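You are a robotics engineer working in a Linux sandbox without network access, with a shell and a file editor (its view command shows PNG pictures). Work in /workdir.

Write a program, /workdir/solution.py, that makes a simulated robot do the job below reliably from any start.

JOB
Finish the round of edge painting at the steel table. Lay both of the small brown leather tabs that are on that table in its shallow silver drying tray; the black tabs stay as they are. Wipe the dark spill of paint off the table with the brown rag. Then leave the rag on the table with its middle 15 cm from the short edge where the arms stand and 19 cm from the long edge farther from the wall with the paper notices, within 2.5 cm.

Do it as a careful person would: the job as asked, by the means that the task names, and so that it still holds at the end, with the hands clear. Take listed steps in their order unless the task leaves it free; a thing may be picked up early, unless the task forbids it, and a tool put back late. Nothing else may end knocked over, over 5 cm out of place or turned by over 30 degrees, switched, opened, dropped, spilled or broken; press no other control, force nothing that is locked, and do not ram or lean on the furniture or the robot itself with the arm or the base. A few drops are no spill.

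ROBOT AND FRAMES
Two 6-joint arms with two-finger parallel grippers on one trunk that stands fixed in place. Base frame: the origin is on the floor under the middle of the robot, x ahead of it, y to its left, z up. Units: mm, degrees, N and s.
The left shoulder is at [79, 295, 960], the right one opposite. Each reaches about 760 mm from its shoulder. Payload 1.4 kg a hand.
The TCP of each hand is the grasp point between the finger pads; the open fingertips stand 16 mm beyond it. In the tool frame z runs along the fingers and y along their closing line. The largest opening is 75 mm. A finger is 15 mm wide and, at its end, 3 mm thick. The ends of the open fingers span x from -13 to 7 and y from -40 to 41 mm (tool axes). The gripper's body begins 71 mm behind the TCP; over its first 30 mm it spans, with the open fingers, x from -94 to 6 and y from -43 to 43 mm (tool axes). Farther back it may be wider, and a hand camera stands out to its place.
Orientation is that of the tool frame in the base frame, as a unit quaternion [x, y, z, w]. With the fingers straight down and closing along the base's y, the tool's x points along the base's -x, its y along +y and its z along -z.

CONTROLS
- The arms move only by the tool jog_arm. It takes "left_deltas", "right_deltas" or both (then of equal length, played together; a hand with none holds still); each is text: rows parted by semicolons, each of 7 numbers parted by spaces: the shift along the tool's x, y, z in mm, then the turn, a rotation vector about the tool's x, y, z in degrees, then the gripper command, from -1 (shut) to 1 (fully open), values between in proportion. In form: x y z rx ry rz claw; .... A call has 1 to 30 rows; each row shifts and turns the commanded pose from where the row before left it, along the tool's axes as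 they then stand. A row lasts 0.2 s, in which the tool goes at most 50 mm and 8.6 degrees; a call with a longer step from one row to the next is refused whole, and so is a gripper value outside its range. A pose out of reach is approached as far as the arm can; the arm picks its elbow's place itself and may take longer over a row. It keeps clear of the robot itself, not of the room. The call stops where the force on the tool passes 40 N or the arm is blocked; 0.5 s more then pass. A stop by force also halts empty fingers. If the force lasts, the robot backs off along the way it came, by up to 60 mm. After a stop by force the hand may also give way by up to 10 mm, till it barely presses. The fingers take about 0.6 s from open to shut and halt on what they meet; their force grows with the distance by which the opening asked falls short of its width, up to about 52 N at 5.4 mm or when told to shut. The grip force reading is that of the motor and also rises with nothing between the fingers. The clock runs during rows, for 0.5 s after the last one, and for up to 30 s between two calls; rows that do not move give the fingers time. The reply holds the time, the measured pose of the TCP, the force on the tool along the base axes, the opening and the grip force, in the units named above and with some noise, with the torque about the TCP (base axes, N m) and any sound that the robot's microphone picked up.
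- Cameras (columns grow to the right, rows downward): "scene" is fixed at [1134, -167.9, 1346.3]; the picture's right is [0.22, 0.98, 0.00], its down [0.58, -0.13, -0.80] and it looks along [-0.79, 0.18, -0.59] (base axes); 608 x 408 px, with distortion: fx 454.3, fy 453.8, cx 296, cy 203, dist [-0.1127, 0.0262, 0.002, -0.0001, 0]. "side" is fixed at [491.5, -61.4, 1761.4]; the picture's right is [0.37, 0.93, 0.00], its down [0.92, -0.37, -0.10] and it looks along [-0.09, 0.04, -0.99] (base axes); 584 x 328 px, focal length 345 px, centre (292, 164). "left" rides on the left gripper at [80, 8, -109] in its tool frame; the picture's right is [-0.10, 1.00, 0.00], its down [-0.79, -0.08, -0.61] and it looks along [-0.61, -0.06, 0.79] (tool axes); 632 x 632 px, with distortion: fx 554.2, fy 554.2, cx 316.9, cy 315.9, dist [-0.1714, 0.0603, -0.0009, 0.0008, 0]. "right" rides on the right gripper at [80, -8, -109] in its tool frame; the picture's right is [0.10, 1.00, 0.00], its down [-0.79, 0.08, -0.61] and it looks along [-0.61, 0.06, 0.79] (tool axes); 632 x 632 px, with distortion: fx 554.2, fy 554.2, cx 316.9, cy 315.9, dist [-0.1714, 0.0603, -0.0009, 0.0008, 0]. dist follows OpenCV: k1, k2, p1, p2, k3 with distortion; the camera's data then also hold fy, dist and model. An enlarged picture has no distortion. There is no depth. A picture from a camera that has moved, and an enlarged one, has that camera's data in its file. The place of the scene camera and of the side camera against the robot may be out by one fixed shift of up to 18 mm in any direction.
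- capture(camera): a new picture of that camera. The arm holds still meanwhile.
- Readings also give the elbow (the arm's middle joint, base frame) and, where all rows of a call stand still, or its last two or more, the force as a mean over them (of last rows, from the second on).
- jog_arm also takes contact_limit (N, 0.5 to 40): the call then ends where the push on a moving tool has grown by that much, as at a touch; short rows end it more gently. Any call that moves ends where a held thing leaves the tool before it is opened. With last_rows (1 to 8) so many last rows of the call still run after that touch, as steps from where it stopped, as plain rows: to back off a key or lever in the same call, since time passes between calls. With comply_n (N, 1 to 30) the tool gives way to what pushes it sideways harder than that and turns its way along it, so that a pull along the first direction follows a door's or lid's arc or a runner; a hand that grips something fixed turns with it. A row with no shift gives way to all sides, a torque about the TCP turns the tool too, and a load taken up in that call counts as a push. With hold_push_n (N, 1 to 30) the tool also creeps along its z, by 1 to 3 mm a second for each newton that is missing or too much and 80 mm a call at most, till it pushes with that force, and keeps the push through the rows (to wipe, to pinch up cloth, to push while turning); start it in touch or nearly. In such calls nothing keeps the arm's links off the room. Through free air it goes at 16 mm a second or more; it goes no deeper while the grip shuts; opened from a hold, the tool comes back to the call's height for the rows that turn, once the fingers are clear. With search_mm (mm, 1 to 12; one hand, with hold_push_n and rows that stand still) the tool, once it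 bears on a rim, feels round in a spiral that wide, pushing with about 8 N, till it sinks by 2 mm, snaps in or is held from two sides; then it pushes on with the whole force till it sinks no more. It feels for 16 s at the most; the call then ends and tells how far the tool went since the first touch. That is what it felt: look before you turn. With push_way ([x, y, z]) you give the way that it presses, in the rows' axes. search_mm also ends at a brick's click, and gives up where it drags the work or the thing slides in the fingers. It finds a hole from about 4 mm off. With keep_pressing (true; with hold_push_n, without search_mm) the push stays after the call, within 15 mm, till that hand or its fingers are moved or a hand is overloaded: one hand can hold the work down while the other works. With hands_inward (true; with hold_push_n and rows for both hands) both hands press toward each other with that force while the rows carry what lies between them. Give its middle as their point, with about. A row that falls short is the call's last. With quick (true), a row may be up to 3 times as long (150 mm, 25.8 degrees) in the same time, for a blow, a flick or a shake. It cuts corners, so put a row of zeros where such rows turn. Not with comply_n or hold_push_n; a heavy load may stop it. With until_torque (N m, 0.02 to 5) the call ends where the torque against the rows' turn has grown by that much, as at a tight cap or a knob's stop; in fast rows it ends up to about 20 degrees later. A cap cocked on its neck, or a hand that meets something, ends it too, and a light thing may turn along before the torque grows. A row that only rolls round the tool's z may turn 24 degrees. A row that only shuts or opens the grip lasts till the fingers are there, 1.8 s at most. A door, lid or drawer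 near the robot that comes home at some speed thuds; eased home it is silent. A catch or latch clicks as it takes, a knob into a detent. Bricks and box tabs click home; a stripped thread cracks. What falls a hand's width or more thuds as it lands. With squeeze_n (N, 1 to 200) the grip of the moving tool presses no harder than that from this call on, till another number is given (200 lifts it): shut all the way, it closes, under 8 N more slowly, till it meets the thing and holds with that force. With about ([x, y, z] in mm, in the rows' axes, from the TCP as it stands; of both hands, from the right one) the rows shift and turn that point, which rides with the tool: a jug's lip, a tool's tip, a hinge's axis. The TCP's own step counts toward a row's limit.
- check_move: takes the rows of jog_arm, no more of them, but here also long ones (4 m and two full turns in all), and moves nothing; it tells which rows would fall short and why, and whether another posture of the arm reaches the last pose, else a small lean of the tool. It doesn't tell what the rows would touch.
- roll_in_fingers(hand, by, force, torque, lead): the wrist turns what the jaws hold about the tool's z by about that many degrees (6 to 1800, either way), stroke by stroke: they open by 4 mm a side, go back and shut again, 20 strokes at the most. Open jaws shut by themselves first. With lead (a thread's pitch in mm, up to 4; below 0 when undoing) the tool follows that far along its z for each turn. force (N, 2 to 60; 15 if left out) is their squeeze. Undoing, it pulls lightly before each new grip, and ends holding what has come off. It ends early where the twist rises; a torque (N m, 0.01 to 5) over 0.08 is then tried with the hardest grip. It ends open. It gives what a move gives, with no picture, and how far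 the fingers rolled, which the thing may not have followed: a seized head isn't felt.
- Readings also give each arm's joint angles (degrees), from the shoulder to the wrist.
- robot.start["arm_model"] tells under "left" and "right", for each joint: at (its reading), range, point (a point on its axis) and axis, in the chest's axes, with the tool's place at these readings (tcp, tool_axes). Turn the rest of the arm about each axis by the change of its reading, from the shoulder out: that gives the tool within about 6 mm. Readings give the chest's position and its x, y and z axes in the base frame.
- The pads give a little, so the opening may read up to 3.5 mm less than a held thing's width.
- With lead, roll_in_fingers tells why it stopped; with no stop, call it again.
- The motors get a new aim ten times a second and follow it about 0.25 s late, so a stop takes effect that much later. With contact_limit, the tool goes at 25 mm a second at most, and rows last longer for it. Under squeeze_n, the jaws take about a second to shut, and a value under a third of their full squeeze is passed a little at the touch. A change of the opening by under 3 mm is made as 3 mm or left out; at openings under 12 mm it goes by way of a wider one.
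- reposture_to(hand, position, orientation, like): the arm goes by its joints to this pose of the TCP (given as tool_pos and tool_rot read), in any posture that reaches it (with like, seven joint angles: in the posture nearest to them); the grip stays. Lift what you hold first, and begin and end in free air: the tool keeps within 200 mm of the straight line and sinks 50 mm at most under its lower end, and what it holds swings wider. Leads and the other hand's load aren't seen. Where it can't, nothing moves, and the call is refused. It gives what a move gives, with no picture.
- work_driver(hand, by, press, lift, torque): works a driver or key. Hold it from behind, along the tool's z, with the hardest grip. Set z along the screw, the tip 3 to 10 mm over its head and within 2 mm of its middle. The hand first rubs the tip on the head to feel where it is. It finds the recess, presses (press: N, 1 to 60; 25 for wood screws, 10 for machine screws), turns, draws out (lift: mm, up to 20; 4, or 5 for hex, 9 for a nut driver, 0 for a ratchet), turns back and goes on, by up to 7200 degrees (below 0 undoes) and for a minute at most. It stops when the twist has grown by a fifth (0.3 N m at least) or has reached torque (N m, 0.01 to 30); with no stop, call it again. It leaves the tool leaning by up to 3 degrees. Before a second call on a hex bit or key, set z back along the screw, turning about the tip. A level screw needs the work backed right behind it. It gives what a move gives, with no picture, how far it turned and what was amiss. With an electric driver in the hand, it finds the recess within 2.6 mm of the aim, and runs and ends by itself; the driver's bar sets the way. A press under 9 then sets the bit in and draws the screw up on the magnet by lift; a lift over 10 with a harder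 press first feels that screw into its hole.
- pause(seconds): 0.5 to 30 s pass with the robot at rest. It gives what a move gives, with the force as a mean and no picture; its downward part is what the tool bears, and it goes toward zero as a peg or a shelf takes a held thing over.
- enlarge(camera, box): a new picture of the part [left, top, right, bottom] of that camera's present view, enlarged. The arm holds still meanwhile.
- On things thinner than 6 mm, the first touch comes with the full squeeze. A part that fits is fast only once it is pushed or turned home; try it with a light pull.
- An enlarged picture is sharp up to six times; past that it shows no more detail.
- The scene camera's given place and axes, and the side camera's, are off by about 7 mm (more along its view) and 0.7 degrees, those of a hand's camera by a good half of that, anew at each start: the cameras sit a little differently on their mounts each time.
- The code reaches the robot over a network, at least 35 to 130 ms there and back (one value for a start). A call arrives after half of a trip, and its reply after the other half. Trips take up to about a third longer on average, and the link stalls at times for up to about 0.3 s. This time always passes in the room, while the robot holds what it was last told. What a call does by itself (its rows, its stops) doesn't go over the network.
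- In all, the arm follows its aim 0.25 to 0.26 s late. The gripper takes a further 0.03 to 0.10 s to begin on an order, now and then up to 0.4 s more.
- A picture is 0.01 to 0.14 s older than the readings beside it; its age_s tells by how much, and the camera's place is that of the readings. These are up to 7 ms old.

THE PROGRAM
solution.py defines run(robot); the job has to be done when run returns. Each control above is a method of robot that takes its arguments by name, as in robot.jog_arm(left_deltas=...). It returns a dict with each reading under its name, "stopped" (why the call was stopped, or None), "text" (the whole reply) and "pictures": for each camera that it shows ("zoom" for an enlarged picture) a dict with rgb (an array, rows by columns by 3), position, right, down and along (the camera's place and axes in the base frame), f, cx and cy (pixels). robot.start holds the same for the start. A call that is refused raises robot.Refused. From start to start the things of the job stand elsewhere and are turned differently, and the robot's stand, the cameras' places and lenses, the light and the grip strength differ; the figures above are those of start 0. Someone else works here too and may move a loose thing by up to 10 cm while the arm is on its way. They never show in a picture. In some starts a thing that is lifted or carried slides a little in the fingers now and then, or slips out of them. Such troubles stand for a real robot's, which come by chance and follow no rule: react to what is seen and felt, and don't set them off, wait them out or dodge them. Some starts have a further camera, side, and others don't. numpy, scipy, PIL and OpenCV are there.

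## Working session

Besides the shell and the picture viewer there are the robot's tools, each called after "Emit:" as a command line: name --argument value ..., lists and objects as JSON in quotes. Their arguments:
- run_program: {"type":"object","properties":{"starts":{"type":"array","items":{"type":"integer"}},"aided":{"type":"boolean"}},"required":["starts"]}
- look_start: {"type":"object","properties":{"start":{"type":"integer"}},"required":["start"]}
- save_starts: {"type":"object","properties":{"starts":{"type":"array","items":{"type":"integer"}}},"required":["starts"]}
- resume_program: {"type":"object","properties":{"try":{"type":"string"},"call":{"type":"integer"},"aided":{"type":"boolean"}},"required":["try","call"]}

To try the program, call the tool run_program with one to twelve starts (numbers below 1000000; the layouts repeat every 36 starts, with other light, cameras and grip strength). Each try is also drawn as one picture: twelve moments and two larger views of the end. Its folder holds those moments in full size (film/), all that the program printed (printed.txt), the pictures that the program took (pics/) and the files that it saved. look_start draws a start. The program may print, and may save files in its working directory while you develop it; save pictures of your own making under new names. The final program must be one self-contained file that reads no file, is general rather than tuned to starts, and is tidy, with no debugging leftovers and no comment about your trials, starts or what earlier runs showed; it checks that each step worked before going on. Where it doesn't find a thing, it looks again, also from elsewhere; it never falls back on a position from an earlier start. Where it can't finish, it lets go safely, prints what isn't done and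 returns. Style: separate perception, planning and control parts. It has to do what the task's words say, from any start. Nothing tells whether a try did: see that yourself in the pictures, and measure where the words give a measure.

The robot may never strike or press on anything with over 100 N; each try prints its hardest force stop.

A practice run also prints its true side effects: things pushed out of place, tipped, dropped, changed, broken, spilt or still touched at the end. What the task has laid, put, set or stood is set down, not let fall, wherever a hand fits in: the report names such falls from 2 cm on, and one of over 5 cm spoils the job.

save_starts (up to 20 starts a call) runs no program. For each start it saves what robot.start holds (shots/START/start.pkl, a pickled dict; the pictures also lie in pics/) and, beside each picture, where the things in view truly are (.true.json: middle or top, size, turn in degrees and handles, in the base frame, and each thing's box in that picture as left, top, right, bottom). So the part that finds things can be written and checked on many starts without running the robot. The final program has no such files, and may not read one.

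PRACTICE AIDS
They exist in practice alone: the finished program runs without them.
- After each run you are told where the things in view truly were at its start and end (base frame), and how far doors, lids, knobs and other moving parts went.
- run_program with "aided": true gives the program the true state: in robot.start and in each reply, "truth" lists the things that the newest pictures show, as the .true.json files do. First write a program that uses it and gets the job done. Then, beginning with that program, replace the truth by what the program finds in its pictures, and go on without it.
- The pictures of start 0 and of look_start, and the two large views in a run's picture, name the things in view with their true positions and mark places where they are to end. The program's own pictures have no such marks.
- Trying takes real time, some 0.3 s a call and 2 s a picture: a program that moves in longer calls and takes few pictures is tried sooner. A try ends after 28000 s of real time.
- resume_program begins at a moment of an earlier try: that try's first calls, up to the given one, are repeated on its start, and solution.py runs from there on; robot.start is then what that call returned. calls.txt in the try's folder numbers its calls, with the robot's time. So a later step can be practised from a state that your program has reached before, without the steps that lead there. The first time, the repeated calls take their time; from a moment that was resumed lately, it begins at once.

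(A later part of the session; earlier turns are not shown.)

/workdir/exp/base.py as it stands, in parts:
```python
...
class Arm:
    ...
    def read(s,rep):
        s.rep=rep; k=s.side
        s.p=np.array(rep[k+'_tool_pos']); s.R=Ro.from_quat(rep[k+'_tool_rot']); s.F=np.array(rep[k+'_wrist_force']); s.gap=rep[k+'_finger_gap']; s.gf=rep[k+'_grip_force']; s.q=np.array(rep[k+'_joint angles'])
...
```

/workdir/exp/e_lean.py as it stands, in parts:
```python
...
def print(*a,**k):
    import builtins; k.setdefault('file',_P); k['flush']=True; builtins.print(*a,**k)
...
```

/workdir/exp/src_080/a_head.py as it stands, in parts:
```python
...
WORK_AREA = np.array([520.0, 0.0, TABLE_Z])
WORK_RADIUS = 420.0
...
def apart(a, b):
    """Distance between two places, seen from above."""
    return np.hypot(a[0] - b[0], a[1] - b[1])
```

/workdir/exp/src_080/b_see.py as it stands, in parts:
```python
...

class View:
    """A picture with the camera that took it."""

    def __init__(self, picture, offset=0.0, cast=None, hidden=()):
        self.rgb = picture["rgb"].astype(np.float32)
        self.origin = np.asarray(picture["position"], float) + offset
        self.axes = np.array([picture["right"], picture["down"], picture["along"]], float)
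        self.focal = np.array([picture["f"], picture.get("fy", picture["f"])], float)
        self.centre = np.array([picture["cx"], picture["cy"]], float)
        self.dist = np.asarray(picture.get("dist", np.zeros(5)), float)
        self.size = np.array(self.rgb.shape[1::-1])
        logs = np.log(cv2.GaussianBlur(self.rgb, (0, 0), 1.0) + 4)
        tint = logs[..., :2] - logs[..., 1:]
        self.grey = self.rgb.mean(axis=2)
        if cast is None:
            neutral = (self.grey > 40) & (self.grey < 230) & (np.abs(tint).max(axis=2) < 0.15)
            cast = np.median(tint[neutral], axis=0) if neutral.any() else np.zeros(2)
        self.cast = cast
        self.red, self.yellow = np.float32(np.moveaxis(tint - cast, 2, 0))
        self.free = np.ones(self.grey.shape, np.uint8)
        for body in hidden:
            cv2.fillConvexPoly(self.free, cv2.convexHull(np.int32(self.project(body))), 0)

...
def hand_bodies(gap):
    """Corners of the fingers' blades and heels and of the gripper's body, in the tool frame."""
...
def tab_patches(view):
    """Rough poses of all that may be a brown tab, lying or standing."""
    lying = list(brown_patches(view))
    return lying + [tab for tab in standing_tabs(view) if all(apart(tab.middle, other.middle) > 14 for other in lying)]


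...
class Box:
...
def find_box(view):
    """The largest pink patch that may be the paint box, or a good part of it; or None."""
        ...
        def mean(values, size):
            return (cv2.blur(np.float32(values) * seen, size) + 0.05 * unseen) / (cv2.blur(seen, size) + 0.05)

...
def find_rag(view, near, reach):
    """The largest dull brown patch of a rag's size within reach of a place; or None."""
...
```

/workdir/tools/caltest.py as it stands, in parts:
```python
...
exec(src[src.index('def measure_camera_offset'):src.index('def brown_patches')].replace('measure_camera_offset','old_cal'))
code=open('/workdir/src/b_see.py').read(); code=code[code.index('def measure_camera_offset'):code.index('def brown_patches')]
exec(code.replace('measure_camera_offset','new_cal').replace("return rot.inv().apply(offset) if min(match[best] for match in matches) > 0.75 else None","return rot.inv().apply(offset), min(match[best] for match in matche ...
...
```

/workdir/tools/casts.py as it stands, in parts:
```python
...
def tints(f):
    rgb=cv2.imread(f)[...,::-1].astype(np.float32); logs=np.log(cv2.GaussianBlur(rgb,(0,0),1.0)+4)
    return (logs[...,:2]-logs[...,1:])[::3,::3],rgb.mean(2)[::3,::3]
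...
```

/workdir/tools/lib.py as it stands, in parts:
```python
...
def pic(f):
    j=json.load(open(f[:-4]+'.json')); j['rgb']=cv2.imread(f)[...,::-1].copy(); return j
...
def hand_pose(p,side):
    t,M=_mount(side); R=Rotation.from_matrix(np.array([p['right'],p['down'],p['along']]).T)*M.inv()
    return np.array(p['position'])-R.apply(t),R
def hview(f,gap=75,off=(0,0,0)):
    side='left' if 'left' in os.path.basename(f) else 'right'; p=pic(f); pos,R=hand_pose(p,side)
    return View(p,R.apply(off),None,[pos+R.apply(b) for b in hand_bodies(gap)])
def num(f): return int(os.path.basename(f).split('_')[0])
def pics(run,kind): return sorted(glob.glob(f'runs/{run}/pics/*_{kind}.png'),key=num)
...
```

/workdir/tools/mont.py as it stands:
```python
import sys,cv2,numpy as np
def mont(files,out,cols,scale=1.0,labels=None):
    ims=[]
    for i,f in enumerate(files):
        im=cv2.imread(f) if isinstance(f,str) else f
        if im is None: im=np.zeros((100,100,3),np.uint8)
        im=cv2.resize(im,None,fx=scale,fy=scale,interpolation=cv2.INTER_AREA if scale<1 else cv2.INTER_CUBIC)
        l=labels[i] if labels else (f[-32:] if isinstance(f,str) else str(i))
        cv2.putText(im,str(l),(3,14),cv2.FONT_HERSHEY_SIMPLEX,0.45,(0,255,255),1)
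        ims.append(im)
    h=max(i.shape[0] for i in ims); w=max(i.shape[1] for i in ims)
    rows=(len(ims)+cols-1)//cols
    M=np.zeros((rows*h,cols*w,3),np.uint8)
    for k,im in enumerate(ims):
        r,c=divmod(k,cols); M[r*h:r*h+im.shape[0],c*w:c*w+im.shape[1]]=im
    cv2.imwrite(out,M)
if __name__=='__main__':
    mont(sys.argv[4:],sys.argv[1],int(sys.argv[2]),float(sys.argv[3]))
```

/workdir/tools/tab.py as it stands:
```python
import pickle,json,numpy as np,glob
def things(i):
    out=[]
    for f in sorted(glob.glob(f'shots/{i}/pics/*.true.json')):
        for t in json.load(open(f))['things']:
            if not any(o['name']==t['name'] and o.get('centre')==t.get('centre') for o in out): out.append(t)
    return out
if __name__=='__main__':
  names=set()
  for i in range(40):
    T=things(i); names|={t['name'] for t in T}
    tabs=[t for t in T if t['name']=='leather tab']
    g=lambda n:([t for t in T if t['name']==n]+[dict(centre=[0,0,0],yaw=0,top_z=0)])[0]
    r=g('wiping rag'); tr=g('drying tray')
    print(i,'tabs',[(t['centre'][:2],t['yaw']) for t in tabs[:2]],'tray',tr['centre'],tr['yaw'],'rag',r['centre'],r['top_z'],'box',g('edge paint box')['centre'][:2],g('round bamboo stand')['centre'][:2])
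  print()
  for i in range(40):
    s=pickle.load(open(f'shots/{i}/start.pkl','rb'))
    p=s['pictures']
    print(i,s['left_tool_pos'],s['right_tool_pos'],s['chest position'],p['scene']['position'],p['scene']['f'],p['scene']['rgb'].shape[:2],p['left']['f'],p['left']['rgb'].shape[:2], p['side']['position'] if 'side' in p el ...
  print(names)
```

```bash
cd /workdir && cat src/e_job.py
```

```text
def look_around(arm, near, fixed_cameras=()):
    """Ever new views of the table: (view, where to search it, how far round there)."""
    for camera in fixed_cameras:
        yield camera.look(), WORK_AREA, WORK_RADIUS
    for spot in search_spots(near, arm.shoulder):
        if arm.point_camera(spot, 330):
            yield arm.camera.look(), spot, 170.0


class TabWork:
    """Lays the brown tabs in the tray."""
    COUNT = 2
    CARRY_HEIGHT = 38.0     # of the fingertips over the table
    FIRST_SQUEEZE = 4.0     # N; a harder first touch may flick the tab away

    def __init__(self, arm, fixed_cameras):
        self.arm, self.fixed_cameras = arm, fixed_cameras
        self.tray = self.box = None
        self.surveyed = False
        self.likely_place = WORK_AREA - [140, 0, 0]
        self.pinches_tried = []     # (the tab's place, the hand's orientation)

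    def run(self):
        vain_searches = 0
        for _ in range(14):
            try:
                self.arm.let_go()
                laid = self.tabs_in_tray()
                if len(laid) >= self.COUNT:
                    return
                self.calibrate_camera()
                view, tab = self.find_loose_tab()
                self.survey()
                self.locate_box(tab.middle)
                self.pick_up(view, tab)
                self.lay_in_tray(laid)
            except Trouble as trouble:
                print(f"Tabs: {trouble}.")
                vain_searches += isinstance(trouble, NotFound)
                if vain_searches == 3:
                    break
        raise Trouble("not both brown tabs are in the tray")

    def tray_hints(self):
        """Places where the tray may be: where it was last, then where any camera makes it out."""
        if self.tray is not None:
            yield self.tray.middle
        for view, spot, reach in look_around(self.arm, WORK_AREA, self.fixed_cameras):
            self.box = find_box(view) or self.box
            tray = find_tray(view, spot, reach)
            if tray is not None:
                yield tray.middle

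    def tabs_in_tray(self):
        """Look at the tray anew, from above; tell the brown tabs in it, in its own axes."""
        for hint in self.tray_hints():
            if self.arm.point_camera(hint - [35, 0, 0], 310):
                view = self.arm.camera.look()
                tray = find_tray(view, hint, 70)
                if tray is not None:
                    self.tray = tray
                    return [tray.to_own(patch.middle) for patch in tab_patches(view) if lies_in(tray, patch.middle)]
        raise NotFound("the tray was not found")

    def calibrate_camera(self):
        """Set the hand's camera by the fingertips, over the tray, against whose plain floor they stand out."""
        arm = self.arm
        toward = arm.bearing_to(self.tray.middle)
        for back, gap in ((45, 45), (60, 35), (30, 55)):
            poses = poses_on(self.tray.middle - back * heading(toward) + 50 * UP, FINGERTIP, toward, leans=LEANS[3:])
            if not arm.camera.calibrated and arm.travel(poses, gap):
                arm.camera.calibrate()
        if not arm.camera.calibrated:
            raise Trouble("the hand's camera did not make out the fingertips")

    def survey(self):
        """Once the hand's camera is set, set the fixed cameras by the tray."""
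        if not self.surveyed:
            self.surveyed = True
            self.tabs_in_tray()
            self.arm.point_camera(self.likely_place, 330)
            for camera in self.fixed_cameras:
                seen = find_tray(camera.look(), self.tray.middle, 45)
                if seen is not None:
                    camera.offset += self.tray.middle - seen.middle

    def locate_box(self, near):
        """Look at the paint box from above, to keep off it, till it is in the middle of the view."""
        for _ in range(3):
            expected = near if self.box is None else self.box.middle
            if self.arm.point_camera(expected + BOX_HEIGHT * UP, 300):
                self.box = find_box(self.arm.camera.look()) or self.box
            if self.box is None or apart(self.box.middle, expected) < 20:
                break

    def see_tab(self, place, reach, known_axes=None, same_slope=False):
        """The hand's view, and the tab within reach of a place, or None."""
        camera = self.arm.camera
        view = camera.look()
        patch = nearest_patch(view, place, reach)
        if patch is None:
            return view, None
        guess = patch if known_axes is None else Flat(patch.middle, known_axes)
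        enlarged = camera.look_closer(view, patch.middle, 24)
        tab = fit_tab(enlarged, guess, same_slope) or next(standing_tabs(enlarged), None)
        return view, tab and turned_like(guess, tab)

    def see_again(self, tab, same_slope):
        view, seen = self.see_tab(tab.middle, 15, tab.axes, same_slope)
        if seen is None:
            raise Trouble("the tab is not to be seen where it was")
        return view, seen

    def find_loose_tab(self):
        """A brown tab outside the tray, with a near view of it."""
        for view, spot, _ in look_around(self.arm, self.likely_place):
            patches = [patch for patch in tab_patches(view) if not lies_in(self.tray, patch.middle)]
            for patch in sorted(patches, key=lambda patch: apart(patch.middle, spot)):
                for swing in (0, 45, -45):
                    if self.arm.point_camera(patch.middle, 225, self.arm.bearing_to(patch.middle) + swing):
                        near_view, tab = self.see_tab(patch.middle, 45)
                        if tab is not None and not self.arm.levelled and tab.normal[2] > np.cos(np.radians(9)):
                            self.arm.level_by(tab.normal)
                            near_view, tab = self.see_tab(tab.middle, 25)
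                        if tab is not None and not lies_in(self.tray, tab.middle):
                            self.likely_place = tab.middle
                            return near_view, tab
        raise NotFound("no further brown tab was found")

    def choose_pinch(self, view, tab):
        arm = self.arm
        failed = [rot for place, rot in self.pinches_tried if apart(place, tab.middle) < 10]
        for pinch in plan_pinches(tab, Clearance(view, tab), self.box, arm.bearing_to(tab.middle), failed):
            if arm.can_follow(*(pinch.pose(tab, height) for height in (85, 45, 0))):
                self.pinches_tried.append((tab.middle, pinch.pose(tab, 0)[1]))
                return pinch
        if tab.normal[2] < np.cos(np.radians(30)):
            self.lay_flatter(tab)
            raise Trouble("a brown tab stood too steeply to be taken")
        raise Trouble("a brown tab lies where the hand does not get at it")

    def lay_flatter(self, tab):
        arm = self.arm
        start, end = stroke_over(tab)
        poses = poses_on(start + 25 * UP, FINGERTIP, arm.bearing_to(start))
        if arm.travel([pose for pose in poses if box_room(self.box, pose, 40) > 0], gap=0):
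            if not arm.sink_to(arm.pos + start - arm.tip, press=6.0, within=1.5):
                arm.shift(end - start, step=4.0)

    def reach_round(self, tab, pinch):
        """Steer the open fingers down on both sides of the tab by sight, till they touch what it lies on."""
        arm = self.arm
        arm.follow(pinch.pose(tab, 85), pinch.pose(tab, 45), gap=pinch.width + 15)
        view, tab = self.see_again(tab, same_slope=False)
        pinch = replace(plan_pinch(tab, pinch.yaw, Clearance(view, tab)), lean=pinch.lean)
        down = pinch.way_down(tab)
        arm.set_gap(pinch.gap)
        arm.follow(pinch.pose(tab, 28), step=6.0)
        for height in (11, 8, 6, 5):
            if arm.sink_to(pinch.pose(tab, height)[0], down, step=4.0, press=12.0, within=0.7):
                raise Trouble("something is in the way over the tab")
            _, tab = self.see_again(tab, same_slope=True)
            if pinch.is_over(tab, arm.pos):
                break
        else:
            raise Trouble("the fingers did not get over the tab")
        arm.sink_to(pinch.pose(tab, -4.5)[0], down, step=1.5, press=6.5)
        if (arm.pos - pinch.pose(tab, 0)[0]) @ down < 1.0:
            raise Trouble("the fingers did not get down beside the tab")
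        return down

    def pick_up(self, view, tab):
        arm = self.arm
        pinch = self.choose_pinch(view, tab)
        down = self.reach_round(tab, pinch)
        arm.grip(self.FIRST_SQUEEZE)
        on_edge = arm.holding and arm.gap < 2.5
        if not on_edge and abs(arm.gap - pinch.width + 0.8) > 1.6:
            if arm.holding:
                arm.set_gap(arm.gap + 4)
            raise Trouble("the fingers missed the tab")
        if arm.hold():
            arm.lift(-down, TABLE_Z + self.CARRY_HEIGHT - arm.tip[2])
        if not arm.holding or not is_brown_at(arm.camera.look(), arm.pos + arm.rot.apply(FINGERTIP - 2 * UP)):
            raise Trouble("the tab did not come up with the hand")

    def lay_in_tray(self, laid):
        """Carry the tab over the tray, see that the tray is still there, and set the tab down."""
        arm = self.arm
        for _ in range(5):
            tray = self.tray
            arrived = self.carry_over(free_spots_in(tray, laid, arm.shoulder))
            self.likely_place = arm.tip
            if not arm.holding:
                raise Trouble("the tab slipped out of the fingers")
            self.tray = self.tray_past_hand() or tray
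            if arrived and apart(self.tray.middle, tray.middle) < 20:
                break
        arm.let_go()

    def tray_past_hand(self):
        """The tray as a fixed camera sees it or, where the hand hides it from them, as the hand's camera does."""
        for camera in self.fixed_cameras:
            tray = find_tray(camera.look(), self.tray.middle, 130)
            if tray is not None:
                return tray
        return find_tray(self.arm.camera.look(), self.tray.middle, 130, in_part=True)

    def carry_over(self, spots):
        """Carry the tab, low, to over the first of the spots that is in reach; tell whether it got there."""
        arm = self.arm
        for spot in spots:
            for pos, rot in poses_on(spot, FINGERTIP, arm.bearing_to(spot)):
                if box_room(self.box, (pos, rot), arm.gap + 20) < 8:
                    continue
                end = pos + UP * (TABLE_Z + self.CARRY_HEIGHT - spot[2]), rot
                for haste in (2, 8, 1):
                    path = carry_path((arm.aim_pos, arm.aim_rot), end, self.box, haste)
                    if arm.can_follow(*path):
                        return arm.carry(*path)
        raise Trouble("the tray is out of reach")


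class RagWork:
    """Wipes up the spill, and leaves the rag at its place."""
    PUSH = 8.0      # N
    TRAIL = 6.0     # how far the dragged rag stays behind the aim

    def __init__(self, arm, fixed_cameras):
        self.arm, self.fixed_cameras = arm, fixed_cameras
        self.rag_middle = WORK_AREA

    def find_rag(self):
        for view, spot, reach in look_around(self.arm, self.rag_middle, self.fixed_cameras):
            rag = find_rag(view, spot, reach)
            if rag is not None:
                self.rag_middle = rag.middle
                return
        raise Trouble("the rag was not found")

    def views_of(self, place):
        """Views of a place from both sides, since the lamps' glare on the steel may hide paint."""
        for side in (65, -65):
            if self.arm.point_camera(place + [0, side, 0], 300, yaw=0):
                yield self.arm.camera.look()

    def find_spill(self):
        """The spill, made out from two places; or None."""
        arm = self.arm
        beside_rag = self.rag_middle + 100 * heading(bearing(arm.shoulder * [0, 1, 0]))
        for view, spot, reach in look_around(arm, beside_rag):
            arm.camera.calibrate()
            hint = find_spill(view, spot, reach)
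            if hint is None or hint.evidence < 0.6:
                continue
            for view in self.views_of(hint.middle):
                spill = find_spill(view, hint.middle, 40)
                if spill is not None and spill.evidence > 0.88:
                    return spill
        return None

    def take_rag(self):
        """Pinch the rag at its middle, and bear on it."""
        arm = self.arm
        for _ in range(3):
            expected = self.rag_middle
            if not arm.point_camera(expected - [15, 0, 0], 350, yaw=0):
                raise Trouble("the rag is out of reach")
            rag = find_rag(arm.camera.look(), expected, 150)
            if rag is None:
                self.find_rag()
                continue
            self.rag_middle = rag.middle
            if apart(rag.middle, expected) < 25:
                break
        else:
            raise Trouble("the rag is not to be seen where it was")
        if not arm.travel(poses_on(rag.middle + 45 * UP, FINGERTIP, 0, arm.bearing_to(rag.middle), LEANS[:4]), 60):
            raise Trouble("the rag is out of reach")
        rag = find_rag(arm.camera.look(), self.rag_middle, 100)
        if rag is None or rag.depth_at(arm.tip) < 15:
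            raise Trouble("the rag is no longer under the hand")
        arm.shift(-20 * UP, step=6.0)
        arm.touch_down()
        arm.push_down(self.PUSH)
        arm.set_gap(0, hold_push_n=self.PUSH, squeeze_n=FULL_SQUEEZE)
        arm.set_gap(0, hold_push_n=self.PUSH)
        if not arm.holding:
            raise Trouble("the fingers got no hold of the rag")

    def drag_to(self, place):
        """Slide the rag over the table, bearing on it, till its middle is at that place."""
        arm = self.arm
        by = (place - self.rag_middle) * [1, 1, 0]
        if not arm.can_follow((arm.aim_pos + by, arm.aim_rot)):
            raise Trouble("the rag's way leads out of reach")
        self.rag_middle = self.rag_middle + by
        arm.shift(by, step=15.0, hold_push_n=self.PUSH)
        if not arm.holding:
            raise Trouble("the rag slipped out of the fingers")

    def is_clean(self, spill):
        stains = [stain_left(view, spill) for view in self.views_of(spill.middle)]
        return max((stain for stain in stains if stain is not None), default=1.0) < 0.016

    def wipe(self):
        self.find_rag()
        spill = self.find_spill()
        if spill is None:
            raise Trouble("the spill was not found, so it is not wiped up")
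        for _ in range(5):
            try:
                self.arm.let_go()
                self.take_rag()
                for place in wipe_strokes(spill):
                    self.drag_to(place)
                self.arm.let_go()
                if self.is_clean(spill):
                    return
            except Trouble as trouble:
                print(f"Wiping: {trouble}.")
        raise Trouble("the spill may not be wiped up fully")

    def measure_rag(self):
        """The shift that the rag still needs, from the fixed cameras and as many views of the hand as it takes."""
        arm = self.arm
        arm.park()
        measures = [rag_to_edges(camera.look(), self.rag_middle) for camera in self.fixed_cameras]
        for distance in (400, 440, 360):
            for aside in ([-75, 25, 0], [-100, 5, 0], [-60, 50, 0]):
                if arm.point_camera(self.rag_middle + aside, distance, yaw=0):
                    measures.append(rag_to_edges(arm.camera.look(), self.rag_middle))
                    shift = shift_to_place(measures)
                    if shift is not None:
                        return shift
        self.find_rag()
        raise Trouble("the rag's distances from the table's edges could not be measured")

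    def leave_rag(self):
        for _ in range(7):
            try:
                self.arm.let_go()
                shift = self.measure_rag()
                if np.linalg.norm(shift) < 11:
                    return
                self.take_rag()
                self.drag_to(self.rag_middle + shift + self.TRAIL * heading(bearing(shift)))
            except Trouble as trouble:
                print(f"Placing the rag: {trouble}.")
        raise Trouble("the rag may not lie at its place")


def run(robot):
    left, right = Arm(robot, "left"), Arm(robot, "right")
    fixed_cameras = [Camera(robot, name) for name in ("scene", "side") if name in robot.start["pictures"]]
    tabs, rag = TabWork(right, fixed_cameras), RagWork(left, fixed_cameras)
    not_done = []
    for step in (left.park, tabs.run, right.park, rag.wipe, rag.leave_rag, left.park):
        try:
            step()
        except (Trouble, robot.Refused) as trouble:
            not_done.append(str(trouble))
    print("Not done: " + "; ".join(not_done) + "." if not_done else "Done.")
```

```bash
cd /workdir && python3 - <<'EOF'
p='src/b_see.py'
s=open(p).read()
old='''        if cast is None:
            neutral = (self.grey > 40) & (self.grey < 230) & (np.abs(tint).max(axis=2) < 0.15)
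            cast = np.median(tint[neutral], axis=0) if neutral.any() else np.zeros(2)
        self.cast = cast
        self.red, self.yellow = np.float32(np.moveaxis(tint - cast, 2, 0))
'''
new='''        self.cast = commonest(tint[(self.grey > 40) & (self.grey < 230)][::7]) if cast is None else cast
        self.red, self.yellow = np.float32(np.moveaxis(tint - self.cast, 2, 0))
'''
assert old in s
s=s.replace(old,new)
old2='''class View:
    """A picture with the camera that took it."""
'''
new2='''def commonest(tints):
    """The tint of most of a picture. As the steel is grey, that is the camera's colour cast."""
    middle = np.zeros(2)
    for width in (np.inf, 0.15, 0.1, 0.06):
        near = tints[np.abs(tints - middle).max(axis=1) < width]
        if len(near):
            middle = np.median(near, axis=0)
    return middle


class View:
    """A picture with the camera that took it."""
'''
assert old2 in s
s=s.replace(old2,new2)
open(p,'w').write(s)
EOF
./build.sh && awk 'length>120' solution.py | wc -l
ls runs/080_start23499/pics | tail -30
cat > /tmp/t.py <<'EOF'
exec(open('/workdir/tools/lib.py').read())
for f in pics('080_start23499','left'):
    v=hview(f,60)
    r=find_rag(v,np.array([436,93,762.]),100)
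    print(num(f),v.origin,v.cast,None if r is None else (r.middle,r.area,r.whole))
EOF
python3 /tmp/t.py | head -70
```

```text
1371 solution.py
0
487_side.json
487_side.png
490_left.json
490_left.png
492_left.json
492_left.png
495_left.json
495_left.png
497_left.json
497_left.png
500_left.json
500_left.png
502_left.json
502_left.png
505_scene.json
505_scene.png
506_side.json
506_side.png
509_left.json
509_left.png
511_left.json
511_left.png
514_left.json
514_left.png
516_left.json
516_left.png
519_left.json
519_left.png
521_left.json
521_left.png
0 [ 222.8  148.8 1132.1] [-0.16 -0.11] (array([425.85,  90.38, 762.  ]), np.float64(17532.0), np.False_)
320 [ 317.8  231.6 1056.1] [-0.16 -0.11] (array([422.2 ,  92.67, 762.  ]), np.float64(14892.0), np.False_)
322 [ 317.9  231.6 1056.1] [-0.16 -0.12] (array([423.  ,  92.78, 762.  ]), np.float64(14836.0), np.False_)
323 [ 317.9  231.6 1056.1] [-0.16 -0.11] (array([422.22,  92.98, 762.  ]), np.float64(15056.0), np.False_)
325 [ 317.9  231.6 1056.1] [-0.16 -0.12] (array([422.99,  92.82, 762.  ]), np.float64(14916.0), np.False_)
328 [ 328.7  268.6 1032.5] [-0.16 -0.13] (array([455.84, 109.97, 762.  ]), np.float64(9872.0), np.False_)
330 [ 328.8  268.7 1032.4] [-0.16 -0.13] (array([456.27, 109.97, 762.  ]), np.float64(9976.0), np.False_)
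333 [ 288.    98.7 1090.7] [-0.16 -0.11] (array([429.15,  86.22, 762.  ]), np.float64(18988.0), np.False_)
336 [ 288.1   98.6 1090.7] [-0.16 -0.11] (array([429.32,  86.3 , 762.  ]), np.float64(19068.0), np.False_)
339 [350.2  91.9 940. ] [-0.16 -0.1 ] (array([439.21,  85.43, 762.  ]), np.float64(13712.0), np.False_)
341 [350.1  92.  939.9] [-0.16 -0.1 ] (array([439.12,  85.54, 762.  ]), np.float64(13760.0), np.False_)
345 [ 292.8   94.  1085.6] [-0.16 -0.11] (array([429.12,  85.34, 762.  ]), np.float64(19088.0), np.False_)
347 [ 292.8   94.  1085.7] [-0.16 -0.11] (array([428.8 ,  85.33, 762.  ]), np.float64(18996.0), np.False_)
350 [353.   87.9 939.3] [-0.16 -0.1 ] (array([441.41,  83.85, 762.  ]), np.float64(13536.0), np.False_)
352 [352.9  88.  939.2] [-0.16 -0.1 ] (array([441.46,  83.78, 762.  ]), np.float64(13524.0), np.False_)
357 [ 290.7   91.2 1083.2] [-0.16 -0.11] (array([428.75,  85.48, 762.  ]), np.float64(19048.0), np.False_)
359 [ 290.7   91.2 1083.3] [-0.16 -0.11] (array([428.57,  85.3 , 762.  ]), np.float64(18992.0), np.False_)
362 [349.2  90.1 937.7] [-0.16 -0.1 ] (array([438.51,  85.12, 762.  ]), np.float64(13824.0), np.False_)
364 [349.1  90.2 937.6] [-0.16 -0.1 ] (array([438.3 ,  85.21, 762.  ]), np.float64(13832.0), np.False_)
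368 [ 290.1   92.4 1083.8] [-0.16 -0.11] (array([428.86,  85.67, 762.  ]), np.float64(19056.0), np.False_)
370 [ 290.1   92.4 1083.9] [-0.16 -0.11] (array([428.9 ,  85.72, 762.  ]), np.float64(19068.0), np.False_)
373 [351.4  91.9 938.5] [-0.16 -0.1 ] (array([440.07,  85.16, 762.  ]), np.float64(13568.0), np.False_)
375 [351.4  92.  938.5] [-0.16 -0.1 ] (array([439.97,  85.42, 762.  ]), np.float64(13632.0), np.False_)
380 [ 290.3   91.  1085.5] [-0.16 -0.11] (array([428.85,  85.39, 762.  ]), np.float64(19012.0), np.False_)
382 [ 290.2   91.  1085.5] [-0.16 -0.11] (array([428.82,  85.39, 762.  ]), np.float64(19004.0), np.False_)
385 [352.2  88.1 941.8] [-0.16 -0.1 ] (array([440.9 ,  84.07, 762.  ]), np.float64(13712.0), np.False_)
387 [352.2  88.2 941.8] [-0.16 -0.1 ] (array([440.73,  84.14, 762.  ]), np.float64(13692.0), np.False_)
394 [ 211.6  115.4 1135.4] [-0.16 -0.11] (array([426.28,  87.  , 762.  ]), np.float64(18904.0), np.True_)
396 [ 211.6  115.4 1135.4] [-0.16 -0.11] (array([426.19,  86.95, 762.  ]), np.float64(18888.0), np.True_)
399 [ 287.4   89.  1093.3] [-0.16 -0.11] (array([428.86,  86.89, 762.  ]), np.float64(18844.0), np.False_)
401 [ 287.4   89.  1093.3] [-0.16 -0.12] (array([428.86,  86.73, 762.  ]), np.float64(18808.0), np.False_)
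404 [351.4  90.7 939.8] [-0.16 -0.1 ] (array([439.7 ,  85.22, 762.  ]), np.float64(13596.0), np.False_)
406 [351.3  90.7 939.7] [-0.16 -0.1 ] (array([439.48,  85.1 , 762.  ]), np.float64(13640.0), np.False_)
414 [ 212.6  118.3 1135.6] [-0.16 -0.11] (array([426.6 ,  86.51, 762.  ]), np.float64(18952.0), np.True_)
416 [ 212.6  118.3 1135.6] [-0.16 -0.11] (array([426.38,  86.35, 762.  ]), np.float64(18852.0), np.True_)
419 [ 287.7   92.7 1091.9] [-0.16 -0.11] (array([429.31,  87.09, 762.  ]), np.float64(18836.0), np.False_)
421 [ 287.7   92.6 1091.9] [-0.16 -0.11] (array([429.13,  87.01, 762.  ]), np.float64(18932.0), np.False_)
424 [352.  91. 941.] [-0.16 -0.1 ] (array([440.57,  85.08, 762.  ]), np.float64(13624.0), np.False_)
426 [352.  91. 941.] [-0.16 -0.1 ] (array([440.69,  85.03, 762.  ]), np.float64(13628.0), np.False_)
433 [ 210.6  118.8 1135.8] [-0.16 -0.11] (array([426.38,  86.55, 762.  ]), np.float64(18884.0), np.True_)
435 [ 210.6  118.8 1135.8] [-0.16 -0.11] (array([426.59,  86.8 , 762.  ]), np.float64(18956.0), np.True_)
438 [ 287.8   92.5 1090.5] [-0.16 -0.11] (array([429.2 ,  87.18, 762.  ]), np.float64(18840.0), np.False_)
440 [ 287.9   92.5 1090.5] [-0.16 -0.11] (array([429.28,  87.09, 762.  ]), np.float64(18836.0), np.False_)
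443 [353.2  90.5 938.7] [-0.16 -0.1 ] (array([441.29,  85.29, 762.  ]), np.float64(13396.0), np.False_)
445 [353.2  90.5 938.6] [-0.16 -0.1 ] (array([441.23,  85.34, 762.  ]), np.float64(13404.0), np.False_)
452 [ 211.5  118.5 1136.6] [-0.16 -0.11] (array([426.35,  86.78, 762.  ]), np.float64(18904.0), np.True_)
454 [ 211.5  118.5 1136.6] [-0.16 -0.11] (array([426.28,  86.93, 762.  ]), np.float64(18892.0), np.True_)
457 [ 288.4   91.8 1094.5] [-0.16 -0.11] (array([428.94,  86.99, 762.  ]), np.float64(18860.0), np.False_)
459 [ 288.5   91.8 1094.5] [-0.16 -0.11] (array([428.95,  87.04, 762.  ]), np.float64(18900.0), np.False_)
462 [353.2  88.2 939.3] [-0.16 -0.1 ] (array([441.65,  83.67, 762.  ]), np.float64(13484.0), np.False_)
464 [353.2  88.2 939.2] [-0.16 -0.1 ] (array([441.51,  83.57, 762.  ]), np.float64(13452.0), np.False_)
471 [ 213.9  121.7 1135.5] [-0.16 -0.11] (array([426.77,  86.36, 762.  ]), np.float64(18892.0), np.True_)
473 [ 213.9  121.7 1135.5] [-0.16 -0.11] (array([426.91,  86.47, 762.  ]), np.float64(18924.0), np.True_)
476 [ 287.7   90.7 1090.7] [-0.16 -0.11] (array([428.93,  86.73, 762.  ]), np.float64(18788.0), np.False_)
478 [ 287.7   90.7 1090.7] [-0.16 -0.11] (array([429.06,  86.92, 762.  ]), np.float64(18828.0), np.False_)
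481 [351.2  90.3 939.9] [-0.16 -0.1 ] (array([440.09,  84.68, 762.  ]), np.float64(13708.0), np.False_)
483 [351.2  90.3 939.8] [-0.16 -0.1 ] (array([440. ,  84.8, 762. ]), np.float64(13748.0), np.False_)
490 [ 210.7  119.6 1135.1] [-0.16 -0.11] (array([426.71,  87.1 , 762.  ]), np.float64(18968.0), np.True_)
492 [ 210.7  119.6 1135.1] [-0.16 -0.12] (array([426.49,  86.94, 762.  ]), np.float64(18920.0), np.True_)
495 [ 287.3   91.8 1091.9] [-0.16 -0.11] (array([429.51,  87.05, 762.  ]), np.float64(18900.0), np.False_)
497 [ 287.3   91.8 1091.9] [-0.16 -0.11] (array([429.52,  87.14, 762.  ]), np.float64(18868.0), np.False_)
500 [355.1  91.4 939.4] [-0.16 -0.1 ] (array([442.36,  85.42, 762.  ]), np.float64(13244.0), np.False_)
502 [355.1  91.4 939.3] [-0.16 -0.1 ] (array([442.47,  85.35, 762.  ]), np.float64(13276.0), np.False_)
509 [ 213.   118.  1135.5] [-0.16 -0.11] (array([426.42,  87.08, 762.  ]), np.float64(18896.0), np.True_)
511 [ 213.   118.  1135.5] [-0.16 -0.11] (array([426.41,  87.1 , 762.  ]), np.float64(18880.0), np.True_)
514 [ 289.8   91.  1092.5] [-0.16 -0.11] (array([429.31,  86.76, 762.  ]), np.float64(18864.0), np.False_)
516 [ 289.9   91.  1092.6] [-0.16 -0.11] (array([429.31,  86.72, 762.  ]), np.float64(18880.0), np.False_)
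519 [352.2  88.1 940. ] [-0.16 -0.1 ] (array([440.44,  84.34, 762.  ]), np.float64(13620.0), np.False_)
521 [352.2  88.2 939.9] [-0.16 -0.1 ] (array([440.17,  84.56, 762.  ]), np.float64(13556.0), np.False_)
```

```bash
cd /workdir && cat > tools/castcmp.py <<'EOF'
exec(open('/workdir/tools/lib.py').read())
import multiprocessing as mp
def oldcast(p):
    rgb=p['rgb'].astype(np.float32); logs=np.log(cv2.GaussianBlur(rgb,(0,0),1.0)+4); t=logs[...,:2]-logs[...,1:]; g=rgb.mean(2)
    n=(g>40)&(g<230)&(np.abs(t).max(2)<0.15); return np.median(t[n],0) if n.any() else np.zeros(2)
def one(r):
    out=[]; cnt=0
    for cam in('left','right','scene','side'):
        last=None
        for f in pics(r[5:],cam):
            p=pic(f); z=np.array(p['position'])
            if cam in('left','right'):
                if last is not None and np.linalg.norm(z-last)<5: continue
                last=z; pos,R=hand_pose(p,cam); hid=[pos+R.apply(b) for b in hand_bodies(60)]
            else: hid=()
            a,b=View(p,0.,oldcast(p),hid),View(p,0.,None,hid); cnt+=1
            d=np.abs(a.cast-b.cast).max()
            res=[]
            for v in(a,b):
                x={}
                if cam=='right': x['tabs']=len(tab_patches(v))
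                if cam!='left':
                    bx=find_box(v); x['box']=None if bx is None else round(bx.area/3000)
                if cam!='right':
                    rg=find_rag(v,WORK_AREA,WORK_RADIUS); x['rag']=None if rg is None else (rg.middle,rg.whole)
                res.append(x)
            diff=[]
            for k in res[0]:
                u,w=res[0][k],res[1][k]
                if k=='rag':
                    if (u is None)!=(w is None) or (u is not None and (apart(u[0],w[0])>4 or u[1]!=w[1])): diff.append((k,u,w))
                elif k=='box':
                    if (u is None)!=(w is None) or (u is not None and abs(u-w)>1): diff.append((k,u,w))
                elif u!=w: diff.append((k,u,w))
            if diff: out.append(f'{f[5:]} z={z[2]:.0f} {a.cast} {b.cast} {diff}')
    return cnt,out
if __name__=='__main__':
    rs=sorted(sum([glob.glob(f'runs/{p}_*') for p in sys.argv[1:]],[])); rs=[r for r in rs if '23499' not in r]
    with mp.Pool(4) as p: res=p.map(one,rs)
    print(sum(c for c,_ in res))
    for _,o in res:
        for l in o: print(l)
EOF
time python3 tools/castcmp.py 076 080 067 | cut -c1-260 | head -90
```

```text
1689
067_start15010/pics/196_right.png z=886 [-0.   -0.04] [-0.   -0.04] [('tabs', 3, 2)]
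067_start15232/pics/330_side.png z=1740 [ 0.01 -0.03] [ 0.01 -0.04] [('rag', (array([ 331.96, -192.91,  762.  ]), np.True_), None)]
067_start15676/pics/189_right.png z=888 [0.04 0.01] [0.04 0.01] [('tabs', 3, 4)]
076_start18777/pics/000_right.png z=1073 [0.07 0.01] [0.07 0.01] [('tabs', 4, 3)]
076_start18999/pics/200_right.png z=966 [0.03 0.02] [0.03 0.02] [('tabs', 2, 1)]
080_start23277/pics/215_right.png z=940 [ 0.03 -0.01] [ 0.03 -0.02] [('tabs', 6, 5)]
080_start23277/pics/252_right.png z=924 [ 0.03 -0.02] [ 0.03 -0.02] [('tabs', 4, 3)]
real	2m16.774s
user	4m13.656s
sys	0m11.407s
```

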